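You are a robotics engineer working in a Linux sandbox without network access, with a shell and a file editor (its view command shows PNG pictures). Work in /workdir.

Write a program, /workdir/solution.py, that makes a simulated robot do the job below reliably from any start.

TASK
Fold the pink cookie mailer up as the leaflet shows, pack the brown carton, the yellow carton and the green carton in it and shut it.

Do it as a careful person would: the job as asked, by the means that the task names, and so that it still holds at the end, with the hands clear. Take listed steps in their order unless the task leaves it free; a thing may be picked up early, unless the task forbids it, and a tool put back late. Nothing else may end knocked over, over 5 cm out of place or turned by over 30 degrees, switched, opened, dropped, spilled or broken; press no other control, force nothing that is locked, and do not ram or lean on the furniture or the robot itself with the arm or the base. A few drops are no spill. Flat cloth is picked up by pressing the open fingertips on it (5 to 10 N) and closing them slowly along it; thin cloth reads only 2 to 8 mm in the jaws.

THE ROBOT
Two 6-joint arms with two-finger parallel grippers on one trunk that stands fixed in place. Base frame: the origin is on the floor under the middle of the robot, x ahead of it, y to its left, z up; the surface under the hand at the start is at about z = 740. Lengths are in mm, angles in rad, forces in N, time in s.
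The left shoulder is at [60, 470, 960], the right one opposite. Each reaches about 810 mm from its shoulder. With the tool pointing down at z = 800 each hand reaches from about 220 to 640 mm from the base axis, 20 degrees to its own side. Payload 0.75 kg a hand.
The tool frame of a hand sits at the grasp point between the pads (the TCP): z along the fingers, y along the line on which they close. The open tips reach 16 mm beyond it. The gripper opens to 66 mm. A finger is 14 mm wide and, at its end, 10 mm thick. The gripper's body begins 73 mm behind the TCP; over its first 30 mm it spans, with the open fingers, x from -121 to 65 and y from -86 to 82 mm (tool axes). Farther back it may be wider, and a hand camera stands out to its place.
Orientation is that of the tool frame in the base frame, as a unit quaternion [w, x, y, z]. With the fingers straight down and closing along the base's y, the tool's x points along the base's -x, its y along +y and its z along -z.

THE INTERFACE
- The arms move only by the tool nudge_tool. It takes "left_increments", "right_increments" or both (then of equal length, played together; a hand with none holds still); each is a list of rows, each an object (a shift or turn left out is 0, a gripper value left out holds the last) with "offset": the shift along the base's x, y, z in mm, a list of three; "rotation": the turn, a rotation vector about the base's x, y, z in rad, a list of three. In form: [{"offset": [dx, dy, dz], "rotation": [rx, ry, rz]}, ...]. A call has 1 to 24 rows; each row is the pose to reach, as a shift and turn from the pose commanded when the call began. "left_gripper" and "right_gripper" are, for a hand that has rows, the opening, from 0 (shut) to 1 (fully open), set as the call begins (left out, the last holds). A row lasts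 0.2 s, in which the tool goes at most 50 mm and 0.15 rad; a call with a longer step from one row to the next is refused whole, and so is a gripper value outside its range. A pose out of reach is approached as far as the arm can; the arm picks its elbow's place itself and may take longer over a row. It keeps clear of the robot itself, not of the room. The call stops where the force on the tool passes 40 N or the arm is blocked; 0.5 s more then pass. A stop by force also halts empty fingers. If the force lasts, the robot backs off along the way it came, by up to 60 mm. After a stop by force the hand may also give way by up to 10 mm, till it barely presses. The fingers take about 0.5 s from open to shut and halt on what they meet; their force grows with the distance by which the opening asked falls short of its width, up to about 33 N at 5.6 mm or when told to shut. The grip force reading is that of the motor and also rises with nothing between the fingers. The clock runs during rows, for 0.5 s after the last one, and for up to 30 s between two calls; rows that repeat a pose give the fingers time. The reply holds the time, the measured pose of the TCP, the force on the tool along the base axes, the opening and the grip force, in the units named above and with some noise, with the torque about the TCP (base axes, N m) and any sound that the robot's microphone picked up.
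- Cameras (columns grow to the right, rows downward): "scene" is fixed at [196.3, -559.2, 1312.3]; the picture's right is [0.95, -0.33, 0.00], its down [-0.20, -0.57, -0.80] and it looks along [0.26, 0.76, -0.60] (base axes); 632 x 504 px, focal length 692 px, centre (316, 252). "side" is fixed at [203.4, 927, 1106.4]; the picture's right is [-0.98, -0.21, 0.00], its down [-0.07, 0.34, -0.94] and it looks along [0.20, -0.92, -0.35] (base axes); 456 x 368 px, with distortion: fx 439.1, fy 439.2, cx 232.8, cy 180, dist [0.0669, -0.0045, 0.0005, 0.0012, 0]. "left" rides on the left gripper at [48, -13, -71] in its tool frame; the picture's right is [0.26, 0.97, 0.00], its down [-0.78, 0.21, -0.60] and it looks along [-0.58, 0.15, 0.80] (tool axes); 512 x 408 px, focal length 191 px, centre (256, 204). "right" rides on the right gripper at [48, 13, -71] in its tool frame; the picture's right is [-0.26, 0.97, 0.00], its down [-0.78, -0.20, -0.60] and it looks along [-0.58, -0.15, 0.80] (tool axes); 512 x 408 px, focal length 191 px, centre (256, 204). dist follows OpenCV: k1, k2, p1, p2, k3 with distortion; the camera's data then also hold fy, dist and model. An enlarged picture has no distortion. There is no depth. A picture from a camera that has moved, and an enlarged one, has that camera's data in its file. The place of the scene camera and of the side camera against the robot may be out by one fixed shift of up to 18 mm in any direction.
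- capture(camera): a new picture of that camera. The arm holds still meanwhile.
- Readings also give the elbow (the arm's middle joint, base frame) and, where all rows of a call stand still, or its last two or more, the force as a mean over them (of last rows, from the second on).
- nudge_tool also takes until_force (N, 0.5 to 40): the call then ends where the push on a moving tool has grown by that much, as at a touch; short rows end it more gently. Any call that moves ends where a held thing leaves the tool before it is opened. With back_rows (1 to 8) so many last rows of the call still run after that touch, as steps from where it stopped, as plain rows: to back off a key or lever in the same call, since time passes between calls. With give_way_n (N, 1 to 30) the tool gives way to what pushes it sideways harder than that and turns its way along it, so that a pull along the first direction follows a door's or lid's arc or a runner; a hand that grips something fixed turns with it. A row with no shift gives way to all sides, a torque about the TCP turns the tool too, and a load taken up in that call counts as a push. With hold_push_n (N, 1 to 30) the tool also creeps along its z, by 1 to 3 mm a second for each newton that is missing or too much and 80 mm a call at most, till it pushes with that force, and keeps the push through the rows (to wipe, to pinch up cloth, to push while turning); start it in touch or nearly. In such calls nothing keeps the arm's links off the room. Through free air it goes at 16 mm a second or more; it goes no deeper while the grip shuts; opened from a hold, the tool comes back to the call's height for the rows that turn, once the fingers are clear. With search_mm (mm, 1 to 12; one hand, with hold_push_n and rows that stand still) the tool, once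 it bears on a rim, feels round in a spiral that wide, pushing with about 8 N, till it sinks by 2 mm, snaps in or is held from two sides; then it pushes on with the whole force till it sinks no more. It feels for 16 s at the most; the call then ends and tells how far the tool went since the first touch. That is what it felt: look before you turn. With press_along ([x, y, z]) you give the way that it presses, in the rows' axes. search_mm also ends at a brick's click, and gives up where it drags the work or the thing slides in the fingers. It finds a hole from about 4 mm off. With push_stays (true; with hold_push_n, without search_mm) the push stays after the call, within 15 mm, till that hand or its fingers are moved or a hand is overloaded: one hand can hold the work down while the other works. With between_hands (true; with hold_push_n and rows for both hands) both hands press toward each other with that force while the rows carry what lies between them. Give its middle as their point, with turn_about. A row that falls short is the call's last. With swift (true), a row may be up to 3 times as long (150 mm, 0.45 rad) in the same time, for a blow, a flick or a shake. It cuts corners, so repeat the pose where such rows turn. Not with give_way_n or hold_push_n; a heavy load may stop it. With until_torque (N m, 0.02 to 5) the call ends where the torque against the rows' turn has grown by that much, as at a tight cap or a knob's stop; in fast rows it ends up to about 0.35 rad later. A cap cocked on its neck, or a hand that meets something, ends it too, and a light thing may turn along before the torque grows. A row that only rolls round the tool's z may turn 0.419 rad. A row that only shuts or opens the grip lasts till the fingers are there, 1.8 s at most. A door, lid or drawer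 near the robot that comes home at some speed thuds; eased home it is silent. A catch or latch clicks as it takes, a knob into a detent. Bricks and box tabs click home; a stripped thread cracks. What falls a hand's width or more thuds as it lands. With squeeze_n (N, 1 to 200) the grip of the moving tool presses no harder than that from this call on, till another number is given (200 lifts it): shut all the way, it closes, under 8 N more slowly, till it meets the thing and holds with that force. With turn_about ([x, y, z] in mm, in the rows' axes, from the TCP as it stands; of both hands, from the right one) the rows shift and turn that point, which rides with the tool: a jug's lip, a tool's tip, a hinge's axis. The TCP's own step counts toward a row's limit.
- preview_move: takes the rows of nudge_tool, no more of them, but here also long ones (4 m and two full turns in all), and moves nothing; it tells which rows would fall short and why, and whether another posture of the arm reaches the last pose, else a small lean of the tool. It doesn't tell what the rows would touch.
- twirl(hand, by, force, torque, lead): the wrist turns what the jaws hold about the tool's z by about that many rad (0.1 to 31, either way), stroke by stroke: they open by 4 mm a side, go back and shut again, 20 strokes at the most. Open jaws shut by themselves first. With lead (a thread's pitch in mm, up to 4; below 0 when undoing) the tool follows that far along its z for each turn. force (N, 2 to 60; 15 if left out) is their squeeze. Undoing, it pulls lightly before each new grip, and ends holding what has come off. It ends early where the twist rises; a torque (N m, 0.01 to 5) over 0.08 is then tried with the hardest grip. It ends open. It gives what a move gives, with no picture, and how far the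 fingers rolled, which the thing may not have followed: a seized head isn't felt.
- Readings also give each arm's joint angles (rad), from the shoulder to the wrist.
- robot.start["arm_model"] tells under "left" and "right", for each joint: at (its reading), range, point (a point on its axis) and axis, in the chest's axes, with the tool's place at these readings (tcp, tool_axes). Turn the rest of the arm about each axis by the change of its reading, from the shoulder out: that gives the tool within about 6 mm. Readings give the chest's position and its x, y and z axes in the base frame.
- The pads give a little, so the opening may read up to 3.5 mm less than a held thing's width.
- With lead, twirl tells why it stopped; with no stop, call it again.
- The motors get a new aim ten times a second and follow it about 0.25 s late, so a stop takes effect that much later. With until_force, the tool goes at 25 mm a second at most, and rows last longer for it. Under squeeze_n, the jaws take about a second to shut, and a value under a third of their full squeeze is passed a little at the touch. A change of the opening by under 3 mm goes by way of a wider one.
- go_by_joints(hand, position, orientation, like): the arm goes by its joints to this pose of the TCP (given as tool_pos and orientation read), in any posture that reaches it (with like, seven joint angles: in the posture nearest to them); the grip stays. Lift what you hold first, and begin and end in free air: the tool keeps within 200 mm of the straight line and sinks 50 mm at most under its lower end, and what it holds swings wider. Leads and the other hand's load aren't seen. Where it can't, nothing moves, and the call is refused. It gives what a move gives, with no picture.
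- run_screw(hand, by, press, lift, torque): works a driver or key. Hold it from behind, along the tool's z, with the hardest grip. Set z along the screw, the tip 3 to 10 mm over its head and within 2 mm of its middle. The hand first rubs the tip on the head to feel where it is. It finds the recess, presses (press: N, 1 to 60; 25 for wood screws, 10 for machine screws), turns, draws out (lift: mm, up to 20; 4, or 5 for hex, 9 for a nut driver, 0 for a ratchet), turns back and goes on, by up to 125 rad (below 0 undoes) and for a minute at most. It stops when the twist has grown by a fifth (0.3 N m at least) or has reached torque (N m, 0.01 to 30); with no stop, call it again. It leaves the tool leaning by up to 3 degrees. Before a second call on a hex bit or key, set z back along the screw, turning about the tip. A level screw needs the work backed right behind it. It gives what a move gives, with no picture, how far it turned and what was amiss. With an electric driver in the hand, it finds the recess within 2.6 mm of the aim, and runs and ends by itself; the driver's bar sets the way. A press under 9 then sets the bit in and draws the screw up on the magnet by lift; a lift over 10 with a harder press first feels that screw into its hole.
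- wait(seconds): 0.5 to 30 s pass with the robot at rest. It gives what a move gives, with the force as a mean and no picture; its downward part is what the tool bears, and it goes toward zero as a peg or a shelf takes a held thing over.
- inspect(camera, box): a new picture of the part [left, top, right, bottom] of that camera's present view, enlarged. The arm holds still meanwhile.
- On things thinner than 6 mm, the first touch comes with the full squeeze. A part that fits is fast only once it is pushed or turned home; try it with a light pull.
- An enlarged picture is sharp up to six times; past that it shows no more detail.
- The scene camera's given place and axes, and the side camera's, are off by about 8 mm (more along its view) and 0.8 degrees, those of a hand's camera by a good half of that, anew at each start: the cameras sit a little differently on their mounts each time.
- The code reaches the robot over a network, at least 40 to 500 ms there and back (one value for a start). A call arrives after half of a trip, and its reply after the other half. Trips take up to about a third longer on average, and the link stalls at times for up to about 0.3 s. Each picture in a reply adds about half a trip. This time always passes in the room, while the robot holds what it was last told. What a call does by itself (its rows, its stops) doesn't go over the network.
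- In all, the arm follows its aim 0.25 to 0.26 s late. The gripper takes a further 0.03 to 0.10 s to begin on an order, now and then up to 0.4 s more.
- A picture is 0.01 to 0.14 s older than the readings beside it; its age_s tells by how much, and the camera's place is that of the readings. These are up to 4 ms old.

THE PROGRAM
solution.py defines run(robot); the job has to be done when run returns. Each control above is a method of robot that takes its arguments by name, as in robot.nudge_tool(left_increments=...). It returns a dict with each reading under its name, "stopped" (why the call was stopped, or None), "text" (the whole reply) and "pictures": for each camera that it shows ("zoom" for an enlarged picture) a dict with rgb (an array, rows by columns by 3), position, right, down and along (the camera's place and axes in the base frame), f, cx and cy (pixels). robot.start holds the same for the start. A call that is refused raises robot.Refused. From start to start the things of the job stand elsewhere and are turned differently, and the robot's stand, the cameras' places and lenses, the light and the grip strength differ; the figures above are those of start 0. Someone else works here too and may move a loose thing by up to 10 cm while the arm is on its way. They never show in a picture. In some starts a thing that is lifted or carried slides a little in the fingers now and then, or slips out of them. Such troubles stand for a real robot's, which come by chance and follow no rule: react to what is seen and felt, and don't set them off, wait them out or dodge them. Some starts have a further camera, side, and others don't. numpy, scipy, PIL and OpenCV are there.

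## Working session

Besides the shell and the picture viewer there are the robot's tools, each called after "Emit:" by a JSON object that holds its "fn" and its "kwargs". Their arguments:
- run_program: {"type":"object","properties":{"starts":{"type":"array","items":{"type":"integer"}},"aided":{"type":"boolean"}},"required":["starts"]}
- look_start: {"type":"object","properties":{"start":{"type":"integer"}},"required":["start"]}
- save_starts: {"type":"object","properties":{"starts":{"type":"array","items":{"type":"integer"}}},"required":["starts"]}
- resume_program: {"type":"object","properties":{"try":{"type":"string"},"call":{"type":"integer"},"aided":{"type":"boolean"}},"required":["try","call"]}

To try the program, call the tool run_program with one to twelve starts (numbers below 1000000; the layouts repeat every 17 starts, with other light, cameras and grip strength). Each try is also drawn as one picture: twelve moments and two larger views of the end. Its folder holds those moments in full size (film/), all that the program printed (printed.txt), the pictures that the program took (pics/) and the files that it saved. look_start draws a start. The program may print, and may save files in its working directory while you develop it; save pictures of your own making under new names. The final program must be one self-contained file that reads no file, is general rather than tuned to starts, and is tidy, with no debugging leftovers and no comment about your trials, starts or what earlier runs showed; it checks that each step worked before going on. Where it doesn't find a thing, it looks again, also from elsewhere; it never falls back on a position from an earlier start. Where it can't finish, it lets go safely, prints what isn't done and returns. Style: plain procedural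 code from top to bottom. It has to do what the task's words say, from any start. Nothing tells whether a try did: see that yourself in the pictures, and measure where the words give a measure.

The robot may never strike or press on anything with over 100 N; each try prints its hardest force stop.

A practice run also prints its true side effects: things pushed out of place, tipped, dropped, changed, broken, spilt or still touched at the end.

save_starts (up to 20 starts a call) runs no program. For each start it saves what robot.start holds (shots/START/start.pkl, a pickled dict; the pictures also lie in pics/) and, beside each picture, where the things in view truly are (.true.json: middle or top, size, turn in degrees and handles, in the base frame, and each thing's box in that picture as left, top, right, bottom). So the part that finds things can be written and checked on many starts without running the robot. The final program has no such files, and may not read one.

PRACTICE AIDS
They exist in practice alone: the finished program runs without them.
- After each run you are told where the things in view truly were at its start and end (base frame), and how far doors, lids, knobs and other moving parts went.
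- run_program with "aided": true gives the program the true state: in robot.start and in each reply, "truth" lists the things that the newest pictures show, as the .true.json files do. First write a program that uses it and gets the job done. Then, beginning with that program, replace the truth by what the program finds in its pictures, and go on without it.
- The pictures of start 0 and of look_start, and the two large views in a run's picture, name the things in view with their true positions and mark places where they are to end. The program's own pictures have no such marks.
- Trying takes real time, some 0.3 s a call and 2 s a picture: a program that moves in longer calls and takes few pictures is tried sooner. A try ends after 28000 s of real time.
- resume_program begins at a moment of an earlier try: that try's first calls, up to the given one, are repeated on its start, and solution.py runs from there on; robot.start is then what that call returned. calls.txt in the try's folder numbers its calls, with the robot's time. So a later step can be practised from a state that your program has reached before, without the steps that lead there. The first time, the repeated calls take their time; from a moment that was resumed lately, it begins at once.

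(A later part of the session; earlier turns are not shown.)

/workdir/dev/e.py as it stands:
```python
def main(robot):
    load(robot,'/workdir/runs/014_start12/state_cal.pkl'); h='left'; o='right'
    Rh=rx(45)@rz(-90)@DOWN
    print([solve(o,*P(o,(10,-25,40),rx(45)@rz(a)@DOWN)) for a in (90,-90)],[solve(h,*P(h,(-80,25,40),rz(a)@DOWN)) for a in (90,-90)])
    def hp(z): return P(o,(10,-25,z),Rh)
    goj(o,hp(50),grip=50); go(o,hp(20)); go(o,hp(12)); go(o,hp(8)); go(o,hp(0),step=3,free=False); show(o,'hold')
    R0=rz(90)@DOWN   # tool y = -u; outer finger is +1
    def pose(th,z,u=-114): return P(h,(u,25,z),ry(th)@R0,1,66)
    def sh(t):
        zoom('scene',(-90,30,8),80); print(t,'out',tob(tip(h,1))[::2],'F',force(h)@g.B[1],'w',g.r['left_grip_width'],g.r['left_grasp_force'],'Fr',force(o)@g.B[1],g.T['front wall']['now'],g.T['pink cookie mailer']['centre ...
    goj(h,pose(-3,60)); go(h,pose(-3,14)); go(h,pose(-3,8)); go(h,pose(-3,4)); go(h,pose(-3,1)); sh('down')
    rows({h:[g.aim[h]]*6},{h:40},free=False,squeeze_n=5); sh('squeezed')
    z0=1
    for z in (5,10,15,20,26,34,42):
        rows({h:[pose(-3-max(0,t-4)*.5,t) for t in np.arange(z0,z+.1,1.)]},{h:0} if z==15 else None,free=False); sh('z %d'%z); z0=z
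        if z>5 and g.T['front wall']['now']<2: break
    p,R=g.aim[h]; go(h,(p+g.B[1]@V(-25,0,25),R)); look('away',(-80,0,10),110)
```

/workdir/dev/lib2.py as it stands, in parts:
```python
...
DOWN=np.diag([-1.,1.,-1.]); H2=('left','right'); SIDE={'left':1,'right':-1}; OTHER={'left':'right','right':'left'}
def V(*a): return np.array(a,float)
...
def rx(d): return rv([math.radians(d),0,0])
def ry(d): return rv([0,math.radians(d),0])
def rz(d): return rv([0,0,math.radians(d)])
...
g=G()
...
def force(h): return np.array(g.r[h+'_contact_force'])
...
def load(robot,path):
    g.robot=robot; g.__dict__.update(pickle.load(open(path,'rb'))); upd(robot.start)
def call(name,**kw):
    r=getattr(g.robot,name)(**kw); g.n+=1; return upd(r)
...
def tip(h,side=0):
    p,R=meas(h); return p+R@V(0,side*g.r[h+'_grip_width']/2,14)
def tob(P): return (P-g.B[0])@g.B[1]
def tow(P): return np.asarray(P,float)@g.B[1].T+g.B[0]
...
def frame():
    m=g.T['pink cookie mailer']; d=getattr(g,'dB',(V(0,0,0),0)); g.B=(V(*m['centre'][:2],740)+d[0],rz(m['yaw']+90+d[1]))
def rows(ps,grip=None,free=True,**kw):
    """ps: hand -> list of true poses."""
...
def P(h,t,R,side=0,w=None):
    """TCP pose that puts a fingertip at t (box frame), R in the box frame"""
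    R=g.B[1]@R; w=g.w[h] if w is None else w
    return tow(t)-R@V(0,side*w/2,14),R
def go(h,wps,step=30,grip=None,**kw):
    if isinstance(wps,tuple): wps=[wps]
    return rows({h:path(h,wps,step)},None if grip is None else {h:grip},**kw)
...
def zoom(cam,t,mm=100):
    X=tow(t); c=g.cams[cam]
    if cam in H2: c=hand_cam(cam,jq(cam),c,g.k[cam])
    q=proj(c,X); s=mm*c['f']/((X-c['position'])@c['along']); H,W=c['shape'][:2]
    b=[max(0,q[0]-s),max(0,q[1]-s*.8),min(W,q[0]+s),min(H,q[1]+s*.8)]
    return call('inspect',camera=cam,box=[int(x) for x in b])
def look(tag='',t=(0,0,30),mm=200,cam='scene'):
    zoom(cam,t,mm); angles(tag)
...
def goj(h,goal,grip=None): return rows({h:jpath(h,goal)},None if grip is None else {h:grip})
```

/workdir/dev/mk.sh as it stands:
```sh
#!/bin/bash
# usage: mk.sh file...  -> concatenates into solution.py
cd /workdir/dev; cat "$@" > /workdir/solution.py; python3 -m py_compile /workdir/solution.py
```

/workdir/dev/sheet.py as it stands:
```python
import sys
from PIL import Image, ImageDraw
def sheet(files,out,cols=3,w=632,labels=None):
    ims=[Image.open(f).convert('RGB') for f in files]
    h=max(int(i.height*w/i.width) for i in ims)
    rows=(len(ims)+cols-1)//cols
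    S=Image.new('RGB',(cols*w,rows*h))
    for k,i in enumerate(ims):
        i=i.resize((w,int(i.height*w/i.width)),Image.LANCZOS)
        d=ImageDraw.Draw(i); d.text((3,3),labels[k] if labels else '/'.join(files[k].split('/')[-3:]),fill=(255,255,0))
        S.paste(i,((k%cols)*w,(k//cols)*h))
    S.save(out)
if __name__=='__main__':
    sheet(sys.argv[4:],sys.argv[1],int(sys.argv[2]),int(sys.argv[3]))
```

Emit:
{"fn": "resume_program", "kwargs": {"try": "014_start12", "call": 43, "aided": true}}

```text
start 12: the program ran to its end; ended at 152 s after 19 calls; force stops 0; side effects: order box is still touched; order box right inner is still touched; picture: runs/021_start12/film.png
truly, at the start (base frame, mm): pink cookie mailer middle [359.0, 110.0, 741.0], turned -81.0 degrees; brown carton middle [499.0, -126.0, 754.0], turned -180.0 degrees; pink cookie mailer inside top [363.0, 111.0, 743.0], turned -81.0 degrees; yellow carton middle [381.0, -163.0, 754.0], turned 39.0 degrees; green carton middle [273.0, -218.0, 754.0], turned 24.0 degrees; orange star disc middle [368.0, -436.0, 760.0], turned -90.0 degrees; blue clover disc middle [448.0, -436.0, 760.0], turned -90.0 degrees; pink cookie mailer right inner wall middle [386.0, -74.0, 741.0], turned to -0.0 degrees (shut 90.0, open 0.0); wooden disc rest middle [368.0, -436.0, 749.0], turned -90.0 degrees; yellow flower disc middle [288.0, -436.0, 760.0], turned -90.0 degrees; pink cookie mailer right wall top middle [382.0, -43.0, 741.0], turned to -0.0 degrees (shut 90.0, open 0.0); pink cookie mailer front wall middle [279.0, 99.0, 741.0], turned to 0.0 degrees (shut 90.0, open 0.0); red press knob middle [543.0, -436.0, 754.0], turned -90.0 degrees; pink cookie mailer left front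 ear middle [264.0, 210.0, 741.0], turned to -0.0 degrees (shut 90.0, open 0.0); pink cookie mailer right outer wall middle [377.0, -11.0, 741.0], turned to -0.0 degrees (shut 90.0, open 0.0); pink cookie mailer right front ear middle [297.0, -12.0, 741.0], turned to -0.0 degrees (shut 90.0, open 0.0)
truly, at the end (base frame, mm): pink cookie mailer middle [363.0, 115.0, 741.0], turned -83.0 degrees; brown carton middle [499.0, -126.0, 754.0], turned -180.0 degrees; pink cookie mailer inside top [367.0, 115.0, 743.0], turned -83.0 degrees; yellow carton middle [381.0, -163.0, 754.0], turned 39.0 degrees; green carton middle [273.0, -218.0, 754.0], turned 24.0 degrees; pink cookie mailer front wall middle [283.0, 105.0, 742.0], turned to 0.7 degrees (shut 90.0, open 0.0); pink cookie mailer back wall middle [443.0, 125.0, 741.0], turned to 0.0 degrees (shut 90.0, open 0.0); pink cookie mailer right outer wall middle [378.0, -7.0, 741.0], turned to 0.0 degrees (shut 90.0, open 0.0); pink cookie mailer right back ear middle [455.0, 13.0, 742.0], turned to 0.0 degrees (shut 90.0, open 0.0); pink cookie mailer left front ear middle [271.0, 217.0, 742.0], turned to 0.0 degrees (shut 90.0, open 0.0); pink cookie mailer right front ear middle [298.0, -6.0, 742.0], turned to 0.0 degrees (shut 90.0, open 0.0); pink cookie mailer right wall top middle [382.0, -39.0, 741.0], turned to -0.1 degrees (shut 90.0, open 0.0); pink cookie mailer right inner wall middle [385.0, -70.0, 741.0], turned to 0.1 degrees (shut 90.0, open 0.0); pink cookie mailer lid middle [521.0, 134.0, 742.0], turned to 0.0 degrees (shut 90.0, open 0.0); pink cookie mailer left outer wall middle [348.0, 237.0, 742.0], turned to 0.0 degrees (shut 90.0, open 0.0); pink cookie mailer right lid wing middle [534.0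, 32.0, 742.0], turned to 0.0 degrees (shut 90.0, open 0.0)
truly, parts that move: pink cookie mailer right inner wall turns from 90 (shut) to 0 (open) degrees: -0 at the start, -0 to 0.1 on the way, 0.1 at the end; pink cookie mailer right wall top turns from 90 (shut) to 0 (open) degrees: -0 at the start, -0.1 to -0 on the way, -0.1 at the end; pink cookie mailer front wall turns from 90 (shut) to 0 (open) degrees: 0 at the start, 0 to 0.7 on the way, 0.7 at the end; pink cookie mailer left front ear turns from 90 (shut) to 0 (open) degrees: -0 at the start, -0 to -0 on the way, 0 at the end; pink cookie mailer right outer wall turns from 90 (shut) to 0 (open) degrees: -0 at the start, -0 to -0 on the way, 0 at the end; pink cookie mailer right front ear turns from 90 (shut) to 0 (open) degrees: -0 at the start, -0 to -0 on the way, 0 at the end; pink cookie mailer left inner wall turns from 90 (shut) to 0 (open) degrees: -0 at the start, -0 to -0 on the way, -0 at the end; pink cookie mailer left wall top turns from 90 (shut) to 0 (open) degrees: -0 at the start, -0 to -0 on the way, -0 at the end
[array([ 0.9,  0.9,  1.2,  1. ,  0.7, -1.7]), array([0.9, 0.9, 1.2, 1. , 0.7, 1.5])] [array([ 1. ,  0.5,  1.8, -0.1,  0.9,  2.9]), array([ 1. ,  0.5,  1.8, -0.1,  0.9, -0.3])]
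48 hold r tip [ 13.  -24.5   8.5] err [2.8 0.4 8.4] F [-6.2 -7.1 10.5] w 50.1 0.0 
down out [-114.3    1.2] F [-1.6  4.   1.5] w 65.7 0.0 Fr [-3.2 -4.2  8.5] 0.0 [359.0, 113.0, 741.0]
squeezed out [-109.7    1.1] F [-2.6 -2.9  4.8] w 50.5 6.1 Fr [-2.1 -2.5  7.7] 0.0 [359.0, 114.0, 741.0]
z 5 out [-106.3    1.4] F [-0.3 -5.2 -1.7] w 40.6 1.1 Fr [-0.8 -1.8  5.3] 0.1 [362.0, 115.0, 741.0]
z 10 out [-103.5    5.4] F [ 1.1 -4.2 -1.9] w 40.3 0.1 Fr [-1.8 -2.   7. ] 0.7 [363.0, 115.0, 741.0]
62 away ANG fw=1 [363.0, 115.0, 741.0] 7.0 0
```

```bash
cd /workdir/dev && sed -i 's/Rh=rx(45)@rz(-90)@DOWN/Rh=rx(40)@rz(90)@DOWN/; /print(\[solve/d; s/go(o,hp(0),step=3/go(o,hp(-4),step=3/; s/R0=rz(90)@DOWN   # tool y = -u; outer finger is +1/R0=rz(90)@DOWN; look(); frame()/; s/{h:40},free=False,squeeze_n=5/{h:30},free=False,squeeze_n=6/' e.py && ./mk.sh lib2.py model.py vis1.py cal2.py e.py
```

```text
(no output)
```

Emit:
{"fn": "resume_program", "kwargs": {"try": "014_start12", "call": 43, "aided": true}}

```text
start 12: the program ran to its end; ended at 158 s after 22 calls; force stops 0; side effects: order box is still touched; picture: runs/022_start12/film.png
truly, at the start (base frame, mm): pink cookie mailer middle [359.0, 110.0, 741.0], turned -81.0 degrees; brown carton middle [499.0, -126.0, 754.0], turned -180.0 degrees; pink cookie mailer inside top [363.0, 111.0, 743.0], turned -81.0 degrees; yellow carton middle [381.0, -163.0, 754.0], turned 39.0 degrees; green carton middle [273.0, -218.0, 754.0], turned 24.0 degrees; orange star disc middle [368.0, -436.0, 760.0], turned -90.0 degrees; blue clover disc middle [448.0, -436.0, 760.0], turned -90.0 degrees; pink cookie mailer right inner wall middle [386.0, -74.0, 741.0], turned to -0.0 degrees (shut 90.0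, open 0.0); wooden disc rest middle [368.0, -436.0, 749.0], turned -90.0 degrees; yellow flower disc middle [288.0, -436.0, 760.0], turned -90.0 degrees; pink cookie mailer right wall top middle [382.0, -43.0, 741.0], turned to -0.0 degrees (shut 90.0, open 0.0); pink cookie mailer front wall middle [279.0, 99.0, 741.0], turned to 0.0 degrees (shut 90.0, open 0.0); red press knob middle [543.0, -436.0, 754.0], turned -90.0 degrees; pink cookie mailer left front ear middle [264.0, 210.0, 741.0], turned to -0.0 degrees (shut 90.0, open 0.0); pink cookie mailer right outer wall middle [377.0, -11.0, 741.0], turned to -0.0 degrees (shut 90.0, open 0.0); pink cookie mailer right front ear middle [297.0, -12.0, 741.0], turned to -0.0 degrees (shut 90.0, open 0.0)
truly, at the end (base frame, mm): pink cookie mailer middle [372.0, 117.0, 741.0], turned -85.0 degrees; brown carton middle [499.0, -126.0, 754.0], turned -180.0 degrees; pink cookie mailer inside top [376.0, 117.0, 743.0], turned -85.0 degrees; yellow carton middle [381.0, -163.0, 754.0], turned 39.0 degrees; green carton middle [273.0, -218.0, 754.0], turned 24.0 degrees; pink cookie mailer front wall middle [292.0, 110.0, 742.0], turned to 0.8 degrees (shut 90.0, open 0.0); pink cookie mailer back wall middle [452.0, 124.0, 742.0], turned to 0.0 degrees (shut 90.0, open 0.0); pink cookie mailer right outer wall middle [382.0, -5.0, 742.0], turned to 0.3 degrees (shut 90.0, open 0.0); pink cookie mailer left front ear middle [283.0, 222.0, 742.0], turned to 0.0 degrees (shut 90.0, open 0.0); pink cookie mailer right back ear middle [460.0, 12.0, 742.0], turned to 0.0 degrees (shut 90.0, open 0.0); pink cookie mailer right front ear middle [303.0, -2.0, 742.0], turned to 0.0 degrees (shut 90.0, open 0.0); pink cookie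 mailer right wall top middle [385.0, -37.0, 742.0], turned to -0.0 degrees (shut 90.0, open 0.0); pink cookie mailer right inner wall middle [388.0, -69.0, 742.0], turned to -0.0 degrees (shut 90.0, open 0.0); pink cookie mailer left outer wall middle [361.0, 239.0, 742.0], turned to 0.1 degrees (shut 90.0, open 0.0); pink cookie mailer lid middle [531.0, 131.0, 742.0], turned to 0.0 degrees (shut 90.0, open 0.0); pink cookie mailer left back ear middle [441.0, 236.0, 742.0], turned to 0.0 degrees (shut 90.0, open 0.0)
truly, parts that move: pink cookie mailer right inner wall turns from 90 (shut) to 0 (open) degrees: -0 at the start, -0 to -0 on the way, -0 at the end; pink cookie mailer right wall top turns from 90 (shut) to 0 (open) degrees: -0 at the start, -0 to -0 on the way, -0 at the end; pink cookie mailer front wall turns from 90 (shut) to 0 (open) degrees: 0 at the start, 0 to 2.6 on the way, 0.8 at the end; pink cookie mailer left front ear turns from 90 (shut) to 0 (open) degrees: -0 at the start, -0 to -0 on the way, 0 at the end; pink cookie mailer right outer wall turns from 90 (shut) to 0 (open) degrees: -0 at the start, -0 to 0.4 on the way, 0.3 at the end; pink cookie mailer right front ear turns from 90 (shut) to 0 (open) degrees: -0 at the start, -0 to -0 on the way, 0 at the end; pink cookie mailer left inner wall turns from 90 (shut) to 0 (open) degrees: -0 at the start, -0 to -0 on the way, -0 at the end; pink cookie mailer left wall top turns from 90 (shut) to 0 (open) degrees: -0 at the start, -0 to -0 on the way, -0 at the end
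48 hold r tip [ 12.5 -21.1   7.7] err [ 2.4  3.7 11.5] F [-6.3 -7.  11.7] w 50.1 0.1 
49  ANG  [361.0, 115.0, 741.0] 8.0 0
down out [-113.4    1.1] F [-3.2  7.   3.5] w 65.7 0.0 Fr [-3.9 -4.8 10.2] 0.0 [362.0, 116.0, 741.0]
squeezed out [-109.2    1.1] F [-4.3 -1.7  2.7] w 48.5 3.7 Fr [-1.2 -3.1  8.8] 0.0 [362.0, 117.0, 741.0]
z 5 out [-106.7    1.6] F [ 0.2 -6.  -1.8] w 41.8 1.6 Fr [-0.9 -1.4  8.1] 0.3 [365.0, 117.0, 741.0]
z 10 out [-103.5    4. ] F [-1.7 -4.4 -2.3] w 31.5 2.5 Fr [ 0.8 -1.3 10.2] 2.6 [367.0, 118.0, 741.0]
z 15 out [-82.5  13.5] F [ 1.4 -4.1 -3.1] w 0.0 13.3 Fr [ 0.8 -3.6  8.9] 0.8 [372.0, 117.0, 741.0]
   > left hand out of reach, approached as far as the arm can: row 2 (row 2: joint 6 at its end (1 is at the shoulder); short by 10.0 mm and 0.017 rad)
65 away ANG fw=1 [372.0, 117.0, 741.0] 5.0 0
```

```bash
cd /workdir/dev && cat > e.py <<'E'
def main(robot):
    load(robot,'/workdir/runs/014_start12/state_cal.pkl'); h='left'
    R0=rz(-90)@DOWN   # tool y = +u
    def pose(th,dz=0):
        # pivot: outer bottom edge of the inner finger
        R=ry(th)@R0; piv=V(-51.4+11.5,0+30,2.7+dz)
        return tow(piv-R@V(0,30+9.7,13.8)),g.B[1]@R
    def sh(t):
        zoom('scene',(-105,30,8),22); print(t,'in',tob(tip(h,1))[::2],'out',tob(tip(h,-1))[::2],'Fz',force(h)[2],'w',g.r['left_grip_width'],g.r['left_grasp_force'],g.T['front wall']['now'])
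    goj(h,pose(-2,60))
    for top in (7,2):
        look(); frame()
        go(h,pose(-2,14),grip=66); go(h,pose(-2,9)); go(h,pose(-2,5))
        go(h,pose(-2,1),step=4); go(h,pose(-1.6,-2),step=4,free=False)
        rows({h:[g.aim[h]]*6},{h:56},free=False,squeeze_n=10); sh('squeezed')
        rows({h:[pose(t,-4) for t in np.arange(-1,top+.1,1.)]},free=False); sh('roll %d'%top)
        for sq in (7,5,4,3,2,1.5,1):
            rows({h:[g.aim[h]]*4},{h:56},free=False,squeeze_n=sq); sh('sq %.1f'%sq)
            if g.T['front wall']['now']<2: break
        p,R=g.aim[h]; go(h,(p+V(0,0,40),R),step=8); look('away',(-80,0,10),110)
        go(h,pose(-2,40))
E
./mk.sh lib2.py model.py vis1.py cal2.py e.py
```

```text
(no output)
```

Emit:
{"fn": "resume_program", "kwargs": {"try": "014_start12", "call": 43, "aided": true}}

```text
start 12: the program ran to its end; ended at 197 s after 55 calls; force stops 0; side effects: none; picture: runs/023_start12/film.png
truly, at the start (base frame, mm): pink cookie mailer middle [359.0, 110.0, 741.0], turned -81.0 degrees; brown carton middle [499.0, -126.0, 754.0], turned -180.0 degrees; pink cookie mailer inside top [363.0, 111.0, 743.0], turned -81.0 degrees; yellow carton middle [381.0, -163.0, 754.0], turned 39.0 degrees; green carton middle [273.0, -218.0, 754.0], turned 24.0 degrees; orange star disc middle [368.0, -436.0, 760.0], turned -90.0 degrees; blue clover disc middle [448.0, -436.0, 760.0], turned -90.0 degrees; pink cookie mailer right inner wall middle [386.0, -74.0, 741.0], turned to -0.0 degrees (shut 90.0, open 0.0); wooden disc rest middle [368.0, -436.0, 749.0], turned -90.0 degrees; yellow flower disc middle [288.0, -436.0, 760.0], turned -90.0 degrees; pink cookie mailer right wall top middle [382.0,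 -43.0, 741.0], turned to -0.0 degrees (shut 90.0, open 0.0); pink cookie mailer front wall middle [279.0, 99.0, 741.0], turned to 0.0 degrees (shut 90.0, open 0.0); red press knob middle [543.0, -436.0, 754.0], turned -90.0 degrees; pink cookie mailer left front ear middle [264.0, 210.0, 741.0], turned to -0.0 degrees (shut 90.0, open 0.0); pink cookie mailer right outer wall middle [377.0, -11.0, 741.0], turned to -0.0 degrees (shut 90.0, open 0.0); pink cookie mailer right front ear middle [297.0, -12.0, 741.0], turned to -0.0 degrees (shut 90.0, open 0.0)
truly, at the end (base frame, mm): pink cookie mailer middle [364.0, 110.0, 742.0], turned -80.0 degrees; brown carton middle [499.0, -126.0, 754.0], turned -180.0 degrees; pink cookie mailer inside top [368.0, 111.0, 743.0], turned -80.0 degrees; yellow carton middle [381.0, -163.0, 754.0], turned 39.0 degrees; green carton middle [273.0, -218.0, 754.0], turned 24.0 degrees; pink cookie mailer front wall middle [285.0, 97.0, 742.0], turned to 0.8 degrees (shut 90.0, open 0.0); pink cookie mailer left front ear middle [267.0, 208.0, 742.0], turned to 0.0 degrees (shut 90.0, open 0.0); pink cookie mailer left outer wall middle [343.0, 231.0, 742.0], turned to 0.0 degrees (shut 90.0, open 0.0); pink cookie mailer right front ear middle [306.0, -14.0, 742.0], turned to 0.0 degrees (shut 90.0, open 0.0); pink cookie mailer left wall top middle [338.0, 263.0, 742.0], turned to -0.0 degrees (shut 90.0, open 0.0); pink cookie mailer back wall middle [444.0, 124.0, 742.0], turned to -0.0 degrees (shut 90.0, open 0.0); pink cookie mailer left inner wall middle [333.0, 294.0, 742.0], turned to -0.0 degrees (shut 90.0, open 0.0); pink cookie mailer right outer wall middle [385.0, -10.0, 742.0], turned to 0.0 degrees (shut 90.0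, open 0.0); pink cookie mailer left back ear middle [423.0, 235.0, 742.0], turned to 0.0 degrees (shut 90.0, open 0.0); pink cookie mailer right wall top middle [391.0, -42.0, 742.0], turned to 0.0 degrees (shut 90.0, open 0.0); pink cookie mailer right back ear middle [462.0, 13.0, 742.0], turned to 0.0 degrees (shut 90.0, open 0.0)
truly, parts that move: pink cookie mailer right inner wall turns from 90 (shut) to 0 (open) degrees: -0 at the start, -0 to -0 on the way, -0 at the end; pink cookie mailer right wall top turns from 90 (shut) to 0 (open) degrees: -0 at the start, -0 to -0 on the way, 0 at the end; pink cookie mailer front wall turns from 90 (shut) to 0 (open) degrees: 0 at the start, 0 to 9.1 on the way, 0.8 at the end; pink cookie mailer left front ear turns from 90 (shut) to 0 (open) degrees: -0 at the start, -0 to -0 on the way, 0 at the end; pink cookie mailer right outer wall turns from 90 (shut) to 0 (open) degrees: -0 at the start, -0 to -0 on the way, 0 at the end; pink cookie mailer right front ear turns from 90 (shut) to 0 (open) degrees: -0 at the start, -0 to -0 on the way, 0 at the end; pink cookie mailer left inner wall turns from 90 (shut) to 0 (open) degrees: -0 at the start, -0 to -0 on the way, -0 at the end; pink cookie mailer left wall top turns from 90 (shut) to 0 (open) degrees: -0 at the start, -0 to -0 on the way, -0 at the end
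45  ANG  [359.0, 110.0, 741.0] 9.0 0
squeezed in [-48.5   3.5] out [-108.     1.7] Fz 8.4 w 59.6 7.3 0.2
roll 7 in [-48.8   4. ] out [-106.9   10.3] Fz 9.4 w 58.4 6.4 9.1
sq 7.0 in [-48.8   4. ] out [-106.8   10.8] Fz 10.8 w 58.4 6.0 9.1
sq 5.0 in [-48.7   4. ] out [-106.7   10.7] Fz 11.2 w 58.4 6.3 9.1
sq 4.0 in [-48.8   4. ] out [-106.7   10.7] Fz 10.6 w 58.3 6.0 9.1
sq 3.0 in [-48.9   3.9] out [-106.6   10.7] Fz 11.3 w 58.1 3.5 9.0
sq 2.0 in [-48.9   3.9] out [-106.6   10.7] Fz 12.2 w 58.1 3.3 9.0
sq 1.5 in [-48.8   4. ] out [-106.5   10.6] Fz 12.3 w 58.1 2.7 9.0
sq 1.0 in [-48.8   4. ] out [-106.5   10.6] Fz 11.7 w 58.1 3.0 8.9
70 away ANG  [362.0, 110.0, 741.0] 10.0 0
72  ANG  [362.0, 110.0, 741.0] 10.0 0
squeezed in [-50.8   3.4] out [-109.3    1.3] Fz 9.5 w 58.5 7.0 0.0
roll 2 in [-50.3   3.7] out [-108.9    5.3] Fz 10.9 w 58.6 7.4 4.1
sq 7.0 in [-50.2   3.6] out [-108.7    5.4] Fz 11.5 w 58.5 6.4 4.1
sq 5.0 in [-50.    3.6] out [-108.5    5.4] Fz 11.7 w 58.5 6.9 4.2
sq 4.0 in [-50.    3.6] out [-108.3    5.4] Fz 11.6 w 58.3 3.8 4.1
sq 3.0 in [-49.9   3.6] out [-108.2    5.4] Fz 11.5 w 58.3 3.6 4.1
sq 2.0 in [-50.    3.6] out [-108.2    5.4] Fz 11.4 w 58.3 3.2 4.1
sq 1.5 in [-50.    3.6] out [-108.2    5.4] Fz 12.6 w 58.3 3.2 4.1
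sq 1.0 in [-49.8   3.6] out [-108.1    5.4] Fz 11.9 w 58.3 3.4 4.1
97 away ANG fw=1 [364.0, 110.0, 742.0] 10.0 0
```

```bash
cd /workdir && ls runs/023_start12/pics | grep png | tail -22 | tr '\n' ' '; python3 dev/sheet.py v/a.png 3 500 $(ls runs/023_start12/pics/*zoom.png | tail -22 | sed -n '2p;3p;10p') $(ls runs/019_start12/pics/*zoom.png | tail -3)
```

```text
061_zoom.png 070_zoom.png 072_zoom.png 074_zoom.png 076_zoom.png 079_zoom.png 081_zoom.png 083_zoom.png 086_zoom.png 088_zoom.png 090_zoom.png 092_zoom.png 101_zoom.png 103_zoom.png 105_zoom.png 107_zoom.png 109_zoom.png 112_zoom.png 114_zoom.png 116_zoom.png 118_zoom.png 120_zoom.png 
```

View /workdir/v/a.png

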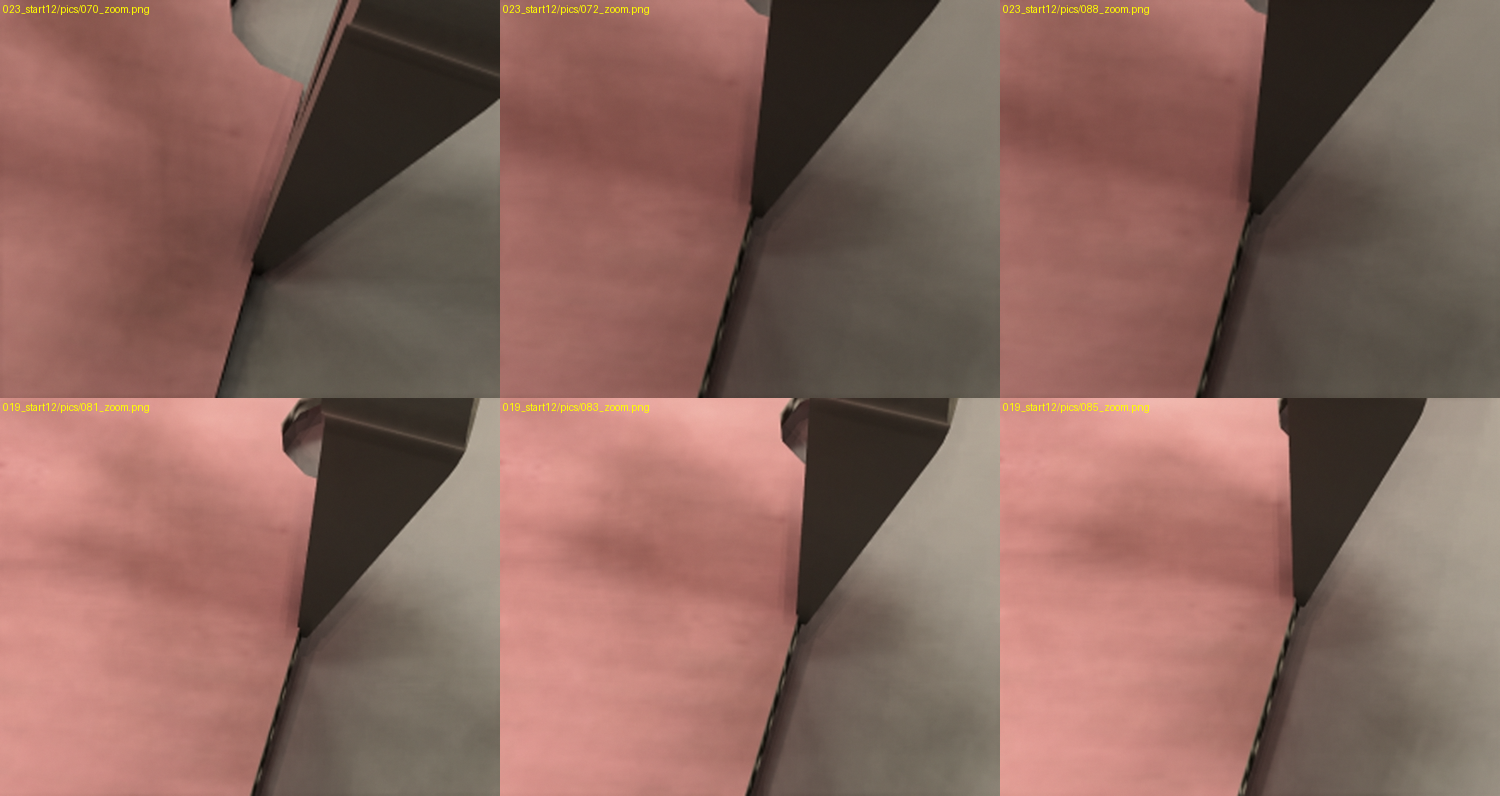

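```bash
cd /workdir/dev && cat > e.py <<'E'
def main(robot):
    load(robot,'/workdir/runs/014_start12/state_cal.pkl'); h='left'
    R0=rz(-90)@DOWN   # tool y = +u
    def sh(t):
        zoom('scene',(-105,30,8),42); print(t,'in',tob(tip(h,1))[::2],'out',tob(tip(h,-1))[::2],'Fz',force(h)[2],'w',g.r['left_grip_width'],g.r['left_grasp_force'],g.T['front wall']['now'])
    def op(th,u,z): return P(h,(u,30,z),ry(th)@R0,-1,66)
    goj(h,op(-4,-114,50))
    for sq in (7,12,20):
        look(); frame(); print('SQ',sq)
        go(h,op(-4,-114,14),grip=66); go(h,op(-4,-114,8)); go(h,op(-4,-114,4)); go(h,op(-4,-114,1.3)); sh('down')
        go(h,op(-4,-105,1.3),step=2,free=False); sh('drag')
        u0=tob(tip(h,-1))[0]
        def pose(th,dz=0):
            R=ry(th)@R0; piv=V(u0+66+9.7,30,3.6+dz)
            return tow(piv-R@V(0,33+9.7,13.8)),g.B[1]@R
        go(h,pose(-2,-2.5),free=False); sh('set')
        rows({h:[g.aim[h]]*5},{h:55},free=False,squeeze_n=sq); sh('squeezed'); t0=-2
        for th in (4,9,14,20,27,35,45):
            rows({h:[pose(t,-5) for t in np.arange(t0,th+.1,1.)]},free=False); sh('roll %d'%th); t0=th
            if g.T['front wall']['now']<2: break
        p,R=g.aim[h]; go(h,(p+V(0,0,12),R),step=3); go(h,(p+V(0,0,60),R),grip=66); look('away',(-80,0,10),110)
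        if g.T['front wall']['now']>5: break
        go(h,op(-4,-114,50))
E
./mk.sh lib2.py model.py vis1.py cal2.py e.py
```

```text
(no output)
```

Emit:
{"fn": "resume_program", "kwargs": {"try": "014_start12", "call": 43, "aided": true}}

```text
start 12: the program ran to its end; ended at 212 s after 67 calls; force stops 0; side effects: none; picture: runs/024_start12/film.png
truly, at the start (base frame, mm): pink cookie mailer middle [359.0, 110.0, 741.0], turned -81.0 degrees; brown carton middle [499.0, -126.0, 754.0], turned -180.0 degrees; pink cookie mailer inside top [363.0, 111.0, 743.0], turned -81.0 degrees; yellow carton middle [381.0, -163.0, 754.0], turned 39.0 degrees; green carton middle [273.0, -218.0, 754.0], turned 24.0 degrees; orange star disc middle [368.0, -436.0, 760.0], turned -90.0 degrees; blue clover disc middle [448.0, -436.0, 760.0], turned -90.0 degrees; pink cookie mailer right inner wall middle [386.0, -74.0, 741.0], turned to -0.0 degrees (shut 90.0, open 0.0); wooden disc rest middle [368.0, -436.0, 749.0], turned -90.0 degrees; yellow flower disc middle [288.0, -436.0, 760.0], turned -90.0 degrees; pink cookie mailer right wall top middle [382.0, -43.0, 741.0], turned to -0.0 degrees (shut 90.0, open 0.0); pink cookie mailer front wall middle [279.0, 99.0, 741.0], turned to 0.0 degrees (shut 90.0, open 0.0); red press knob middle [543.0, -436.0, 754.0], turned -90.0 degrees; pink cookie mailer left front ear middle [264.0, 210.0, 741.0], turned to -0.0 degrees (shut 90.0, open 0.0); pink cookie mailer right outer wall middle [377.0, -11.0, 741.0], turned to -0.0 degrees (shut 90.0, open 0.0); pink cookie mailer right front ear middle [297.0, -12.0, 741.0], turned to -0.0 degrees (shut 90.0, open 0.0)
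truly, at the end (base frame, mm): pink cookie mailer middle [374.0, 114.0, 742.0], turned -82.0 degrees; brown carton middle [499.0, -126.0, 754.0], turned -180.0 degrees; pink cookie mailer inside top [378.0, 115.0, 743.0], turned -82.0 degrees; yellow carton middle [381.0, -163.0, 754.0], turned 39.0 degrees; green carton middle [273.0, -218.0, 754.0], turned 24.0 degrees; pink cookie mailer front wall middle [295.0, 103.0, 742.0], turned to 1.1 degrees (shut 90.0, open 0.0); pink cookie mailer left front ear middle [280.0, 214.0, 742.0], turned to 0.0 degrees (shut 90.0, open 0.0); pink cookie mailer left outer wall middle [356.0, 236.0, 742.0], turned to 0.3 degrees (shut 90.0, open 0.0); pink cookie mailer right front ear middle [313.0, -8.0, 742.0], turned to 0.0 degrees (shut 90.0, open 0.0); pink cookie mailer left wall top middle [352.0, 268.0, 742.0], turned to -0.0 degrees (shut 90.0, open 0.0); pink cookie mailer back wall middle [454.0, 126.0, 742.0], turned to -0.0 degrees (shut 90.0, open 0.0); pink cookie mailer right outer wall middle [392.0, -7.0, 742.0], turned to 0.1 degrees (shut 90.0, open 0.0); pink cookie mailer left inner wall middle [347.0, 299.0, 742.0], turned to -0.0 degrees (shut 90.0, open 0.0); pink cookie mailer left back ear middle [436.0, 237.0, 742.0], turned to 0.0 degrees (shut 90.0, open 0.0); pink cookie mailer right wall top middle [397.0, -39.0, 742.0], turned to -0.0 degrees (shut 90.0, open 0.0); pink cookie mailer right back ear middle [469.0, 15.0, 742.0], turned to 0.0 degrees (shut 90.0, open 0.0)
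truly, parts that move: pink cookie mailer right inner wall turns from 90 (shut) to 0 (open) degrees: -0 at the start, -0 to -0 on the way, -0 at the end; pink cookie mailer right wall top turns from 90 (shut) to 0 (open) degrees: -0 at the start, -0 to -0 on the way, -0 at the end; pink cookie mailer front wall turns from 90 (shut) to 0 (open) degrees: 0 at the start, 0 to 12 on the way, 1.1 at the end; pink cookie mailer left front ear turns from 90 (shut) to 0 (open) degrees: -0 at the start, -0 to -0 on the way, 0 at the end; pink cookie mailer right outer wall turns from 90 (shut) to 0 (open) degrees: -0 at the start, -0 to 0.3 on the way, 0.1 at the end; pink cookie mailer right front ear turns from 90 (shut) to 0 (open) degrees: -0 at the start, -0 to -0 on the way, 0 at the end; pink cookie mailer left inner wall turns from 90 (shut) to 0 (open) degrees: -0 at the start, -0 to -0 on the way, -0 at the end; pink cookie mailer left wall top turns from 90 (shut) to 0 (open) degrees: -0 at the start, -0 to -0 on the way, -0 at the end
45  ANG  [359.0, 110.0, 741.0] 9.0 0
SQ 7
down in [-49.1   5.9] out [-114.5    1.5] Fz 3.3 w 65.6 0.0 0.0
drag in [-41.7   5.7] out [-107.2    1.3] Fz 3.6 w 65.7 0.1 -0.0
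set in [-41.    3.6] out [-106.5    1.1] Fz 6.8 w 65.6 0.1 0.0
squeezed in [-40.7   3.4] out [-105.3    1.1] Fz 10.3 w 64.7 5.0 0.0
roll 4 in [-42.3   3.6] out [-104.2    7.3] Fz 14.2 w 62.0 5.9 6.2
roll 9 in [-42.   4.] out [-103.1   12.9] Fz 9.8 w 61.7 5.3 11.8
roll 14 in [-43.1   5.2] out [-98.   18.5] Fz 7.5 w 56.5 0.1 0.2
65 away ANG  [363.0, 112.0, 742.0] 8.0 0
67  ANG  [363.0, 112.0, 742.0] 8.0 0
SQ 12
down in [-47.3   5.8] out [-113.2    1.3] Fz 3.3 w 66.0 0.1 0.2
drag in [-43.6   5.6] out [-109.5    1.4] Fz 4.2 w 66.0 0.0 0.0
set in [-43.4   3.7] out [-109.3    1. ] Fz 8.8 w 66.0 0.1 0.0
squeezed in [-49.4   3.5] out [-106.7    1.6] Fz 8.4 w 57.3 7.8 0.4
roll 4 in [-49.2   3.9] out [-105.8    7.4] Fz 11.1 w 56.7 6.3 6.3
roll 9 in [-49.    4.1] out [-105.2   12.5] Fz 9.5 w 56.8 5.9 11.6
roll 14 in [-48.6   5.1] out [-101.8   17.7] Fz 8.4 w 54.6 0.0 0.2
87 away ANG  [369.0, 113.0, 742.0] 8.0 0
89  ANG  [369.0, 113.0, 742.0] 8.0 0
SQ 20
down in [-46.9   6.5] out [-112.6    1.6] Fz 1.4 w 65.9 0.1 0.2
drag in [-42.5   5.5] out [-108.3    1.3] Fz 1.7 w 65.9 0.0 0.5
set in [-41.8   3.4] out [-107.7    0.9] Fz 9.4 w 65.9 0.0 0.3
squeezed in [-48.    3.4] out [-105.4    1.7] Fz 7.1 w 57.4 5.4 0.9
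roll 4 in [-47.5   3.9] out [-104.3    7.7] Fz 12.2 w 56.9 4.1 6.9
roll 9 in [-47.2   4.2] out [-103.5   12.8] Fz 8.2 w 57.0 4.0 12.0
roll 14 in [-47.    5.2] out [-100.9   18.4] Fz 6.5 w 55.5 0.1 1.1
109 away ANG fw=1 [374.0, 114.0, 742.0] 8.0 0
```

```bash
cd /workdir/dev && cat > e.py <<'E'
def main(robot):
    load(robot,'/workdir/runs/014_start12/state_cal.pkl'); h='left'
    R0=DOWN; U=-75   # tool y = +v
    def sh(t):
        zoom('scene',(U,-110,8),90); print(t,'in',tob(tip(h,1))[1:],'out',tob(tip(h,-1))[1:],'Fz',force(h)[2],'w',g.r['left_grip_width'],g.r['left_grasp_force'],g.T['right front ear']['now'],g.T['front wall']['now'])
    def op(th,v,z): return P(h,(U,v,z),rx(-th)@R0,-1,66)
    goj(h,op(-4,-142,50))
    go(h,op(-4,-142,14),grip=66); go(h,op(-4,-142,8)); go(h,op(-4,-142,4)); go(h,op(-4,-142,1.3)); sh('down')
    u0=tob(tip(h,-1))[1]
    def pose(th,dz=0):
        R=rx(-th)@R0; piv=V(U,u0+66+9.7-2,3.6+dz)
        return tow(piv-R@V(0,31+9.7,13.8)),g.B[1]@R
    go(h,pose(-1.7,-4),free=False); sh('set')
    rows({h:[g.aim[h]]*7},{h:45},free=False,squeeze_n=7); sh('squeezed'); t0=-2
    for th in (4,9,14,20,27,35,45,55):
        rows({h:[pose(t,-5) for t in np.arange(t0,th+.1,1.5)]},free=False); sh('roll %d'%th); t0=th
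        if g.T['right front ear']['now']<th/2: break
    p,R=g.aim[h]; go(h,(p+V(0,0,12),R),step=3); sh('up'); go(h,(p+V(0,0,60),R),grip=66); look('away',(-80,-80,10),110)
    call('wait',seconds=10); look('later',(-80,-80,10),110)
E
./mk.sh lib2.py model.py vis1.py cal2.py e.py
```

```text
(no output)
```

Emit:
{"fn": "resume_program", "kwargs": {"try": "014_start12", "call": 43, "aided": true}}

```text
start 12: the program ran to its end; ended at 155 s after 18 calls; force stops 0; side effects: none; picture: runs/025_start12/film.png
truly, at the start (base frame, mm): pink cookie mailer middle [359.0, 110.0, 741.0], turned -81.0 degrees; brown carton middle [499.0, -126.0, 754.0], turned -180.0 degrees; pink cookie mailer inside top [363.0, 111.0, 743.0], turned -81.0 degrees; yellow carton middle [381.0, -163.0, 754.0], turned 39.0 degrees; green carton middle [273.0, -218.0, 754.0], turned 24.0 degrees; orange star disc middle [368.0, -436.0, 760.0], turned -90.0 degrees; blue clover disc middle [448.0, -436.0, 760.0], turned -90.0 degrees; pink cookie mailer right inner wall middle [386.0, -74.0, 741.0], turned to -0.0 degrees (shut 90.0, open 0.0); wooden disc rest middle [368.0, -436.0, 749.0], turned -90.0 degrees; yellow flower disc middle [288.0, -436.0, 760.0], turned -90.0 degrees; pink cookie mailer right wall top middle [382.0, -43.0, 741.0], turned to -0.0 degrees (shut 90.0, open 0.0); pink cookie mailer front wall middle [279.0, 99.0, 741.0], turned to 0.0 degrees (shut 90.0, open 0.0); red press knob middle [543.0, -436.0, 754.0], turned -90.0 degrees; pink cookie mailer left front ear middle [264.0, 210.0, 741.0], turned to -0.0 degrees (shut 90.0, open 0.0); pink cookie mailer right outer wall middle [377.0, -11.0, 741.0], turned to -0.0 degrees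 (shut 90.0, open 0.0); pink cookie mailer right front ear middle [297.0, -12.0, 741.0], turned to -0.0 degrees (shut 90.0, open 0.0)
truly, at the end (base frame, mm): pink cookie mailer middle [362.0, 118.0, 742.0], turned -83.0 degrees; brown carton middle [499.0, -126.0, 754.0], turned -180.0 degrees; pink cookie mailer inside top [366.0, 118.0, 743.0], turned -83.0 degrees; yellow carton middle [381.0, -163.0, 754.0], turned 39.0 degrees; green carton middle [273.0, -218.0, 754.0], turned 24.0 degrees; pink cookie mailer right front ear middle [297.0, -3.0, 742.0], turned to 0.1 degrees (shut 90.0, open 0.0); pink cookie mailer right outer wall middle [376.0, -4.0, 742.0], turned to 0.0 degrees (shut 90.0, open 0.0); pink cookie mailer right wall top middle [380.0, -36.0, 742.0], turned to 0.0 degrees (shut 90.0, open 0.0); pink cookie mailer right inner wall middle [384.0, -67.0, 742.0], turned to -0.0 degrees (shut 90.0, open 0.0); pink cookie mailer front wall middle [282.0, 108.0, 742.0], turned to 0.0 degrees (shut 90.0, open 0.0); pink cookie mailer right back ear middle [454.0, 16.0, 742.0], turned to 0.0 degrees (shut 90.0, open 0.0); pink cookie mailer back wall middle [442.0, 127.0, 742.0], turned to -0.0 degrees (shut 90.0, open 0.0); pink cookie mailer left front ear middle [270.0, 220.0, 742.0], turned to 0.0 degrees (shut 90.0, open 0.0); pink cookie mailer right lid wing middle [533.0, 34.0, 742.0], turned to 0.0 degrees (shut 90.0, open 0.0); pink cookie mailer left outer wall middle [347.0, 239.0, 742.0], turned to 0.1 degrees (shut 90.0, open 0.0); pink cookie mailer lid middle [520.0, 137.0, 742.0], turned to 0.0 degrees (shut 90.0, open 0.0)
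truly, parts that move: pink cookie mailer right inner wall turns from 90 (shut) to 0 (open) degrees: -0 at the start, -0 to -0 on the way, -0 at the end; pink cookie mailer right wall top turns from 90 (shut) to 0 (open) degrees: -0 at the start, -0 to -0 on the way, 0 at the end; pink cookie mailer front wall turns from 90 (shut) to 0 (open) degrees: 0 at the start, -0.2 to 0 on the way, 0 at the end; pink cookie mailer left front ear turns from 90 (shut) to 0 (open) degrees: -0 at the start, -0 to -0 on the way, 0 at the end; pink cookie mailer right outer wall turns from 90 (shut) to 0 (open) degrees: -0 at the start, -0 to -0 on the way, 0 at the end; pink cookie mailer right front ear turns from 90 (shut) to 0 (open) degrees: -0 at the start, -0.5 to 0.1 on the way, 0.1 at the end; pink cookie mailer left inner wall turns from 90 (shut) to 0 (open) degrees: -0 at the start, -0 to -0 on the way, -0 at the end; pink cookie mailer left wall top turns from 90 (shut) to 0 (open) degrees: -0 at the start, -0 to -0 on the way, -0 at the end
down in [-75.1   8.8] out [-140.1    3.9] Fz 14.2 w 65.2 0.0 -0.4 -0.1
set in [-77.1   5. ] out [-142.2    3.8] Fz 15.1 w 65.1 0.0 -0.5 -0.2
squeezed in [-88.5   4. ] out [-134.8    3.8] Fz 9.6 w 46.3 1.3 -0.1 -0.0
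roll 4 in [-89.   4.] out [-134.5    7.6] Fz 13.5 w 45.7 0.0 0.0 0.0
up in [-85.6   4.1] out [-130.8    7.3] Fz 3.1 w 45.3 0.0 0.0 0.0
59 away ANG  [362.0, 118.0, 742.0] 7.0 0
61 later ANG  [362.0, 118.0, 742.0] 7.0 0
```

```bash
cd /workdir && python3 dev/sheet.py v/a.png 3 500 $(ls runs/025_start12/pics/*zoom.png | tail -7 | head -3)
```

```text
(no output)
```

View /workdir/v/a.png

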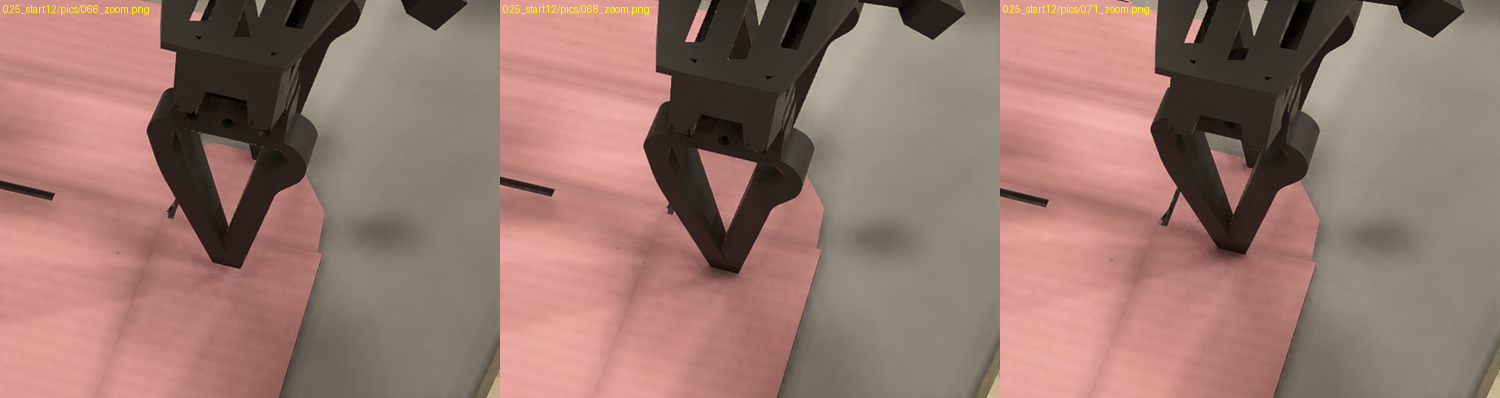

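```bash
cd /workdir/dev && sed -i 's/-142/-146/g' e.py && ./mk.sh lib2.py model.py vis1.py cal2.py e.py
```

```text
(no output)
```

Emit:
{"fn": "resume_program", "kwargs": {"try": "014_start12", "call": 43, "aided": true}}

```text
start 12: the program ran to its end; ended at 156 s after 18 calls; force stops 0; side effects: none; picture: runs/026_start12/film.png
truly, at the start (base frame, mm): pink cookie mailer middle [359.0, 110.0, 741.0], turned -81.0 degrees; brown carton middle [499.0, -126.0, 754.0], turned -180.0 degrees; pink cookie mailer inside top [363.0, 111.0, 743.0], turned -81.0 degrees; yellow carton middle [381.0, -163.0, 754.0], turned 39.0 degrees; green carton middle [273.0, -218.0, 754.0], turned 24.0 degrees; orange star disc middle [368.0, -436.0, 760.0], turned -90.0 degrees; blue clover disc middle [448.0, -436.0, 760.0], turned -90.0 degrees; pink cookie mailer right inner wall middle [386.0, -74.0, 741.0], turned to -0.0 degrees (shut 90.0, open 0.0); wooden disc rest middle [368.0, -436.0, 749.0], turned -90.0 degrees; yellow flower disc middle [288.0, -436.0, 760.0], turned -90.0 degrees; pink cookie mailer right wall top middle [382.0, -43.0, 741.0], turned to -0.0 degrees (shut 90.0, open 0.0); pink cookie mailer front wall middle [279.0, 99.0, 741.0], turned to 0.0 degrees (shut 90.0, open 0.0); red press knob middle [543.0, -436.0, 754.0], turned -90.0 degrees; pink cookie mailer left front ear middle [264.0, 210.0, 741.0], turned to -0.0 degrees (shut 90.0, open 0.0); pink cookie mailer right outer wall middle [377.0, -11.0, 741.0], turned to -0.0 degrees (shut 90.0, open 0.0); pink cookie mailer right front ear middle [297.0, -12.0, 741.0], turned to -0.0 degrees (shut 90.0, open 0.0)
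truly, at the end (base frame, mm): pink cookie mailer middle [361.0, 120.0, 742.0], turned -83.0 degrees; brown carton middle [499.0, -126.0, 754.0], turned -180.0 degrees; pink cookie mailer inside top [365.0, 121.0, 743.0], turned -83.0 degrees; yellow carton middle [381.0, -163.0, 754.0], turned 39.0 degrees; green carton middle [273.0, -218.0, 754.0], turned 24.0 degrees; pink cookie mailer right front ear middle [296.0, -1.0, 742.0], turned to 0.1 degrees (shut 90.0, open 0.0); pink cookie mailer right outer wall middle [376.0, -1.0, 742.0], turned to 0.1 degrees (shut 90.0, open 0.0); pink cookie mailer right wall top middle [380.0, -33.0, 742.0], turned to -0.0 degrees (shut 90.0, open 0.0); pink cookie mailer right inner wall middle [383.0, -65.0, 742.0], turned to -0.0 degrees (shut 90.0, open 0.0); pink cookie mailer front wall middle [281.0, 111.0, 742.0], turned to 0.0 degrees (shut 90.0, open 0.0); pink cookie mailer right back ear middle [453.0, 19.0, 742.0], turned to 0.0 degrees (shut 90.0, open 0.0); pink cookie mailer back wall middle [441.0, 130.0, 742.0], turned to -0.0 degrees (shut 90.0, open 0.0); pink cookie mailer left front ear middle [268.0, 222.0, 742.0], turned to 0.0 degrees (shut 90.0, open 0.0); pink cookie mailer right lid wing middle [532.0, 38.0, 742.0], turned to 0.0 degrees (shut 90.0, open 0.0); pink cookie mailer left outer wall middle [346.0, 242.0, 742.0], turned to 0.0 degrees (shut 90.0, open 0.0); orange star disc middle [368.0, -436.0, 760.0], turned -90.0 degrees
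truly, parts that move: pink cookie mailer right inner wall turns from 90 (shut) to 0 (open) degrees: -0 at the start, -0 to -0 on the way, -0 at the end; pink cookie mailer right wall top turns from 90 (shut) to 0 (open) degrees: -0 at the start, -0 to -0 on the way, -0 at the end; pink cookie mailer front wall turns from 90 (shut) to 0 (open) degrees: 0 at the start, -0.2 to 0 on the way, 0 at the end; pink cookie mailer left front ear turns from 90 (shut) to 0 (open) degrees: -0 at the start, -0 to -0 on the way, 0 at the end; pink cookie mailer right outer wall turns from 90 (shut) to 0 (open) degrees: -0 at the start, -0 to 0.1 on the way, 0.1 at the end; pink cookie mailer right front ear turns from 90 (shut) to 0 (open) degrees: -0 at the start, -0.9 to 0.1 on the way, 0.1 at the end; pink cookie mailer left inner wall turns from 90 (shut) to 0 (open) degrees: -0 at the start, -0 to -0 on the way, -0 at the end; pink cookie mailer left wall top turns from 90 (shut) to 0 (open) degrees: -0 at the start, -0 to -0 on the way, -0 at the end
down in [-81.4   7.9] out [-146.7    3.7] Fz 9.6 w 65.4 0.0 -0.3 -0.1
set in [-81.9   5.2] out [-146.9    3.5] Fz 14.4 w 65.1 0.0 -0.9 -0.2
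squeezed in [-91.6   4.1] out [-140.6    3.6] Fz 12.6 w 49.0 0.0 -0.2 -0.1
roll 4 in [-93.9   3.9] out [-139.4    7.6] Fz 12.3 w 45.6 0.2 0.1 0.0
up in [-89.5   4.2] out [-134.6    6.8] Fz 6.9 w 45.2 0.0 0.1 0.0
59 away ANG  [361.0, 120.0, 742.0] 7.0 0
61 later ANG  [361.0, 120.0, 742.0] 7.0 0
```

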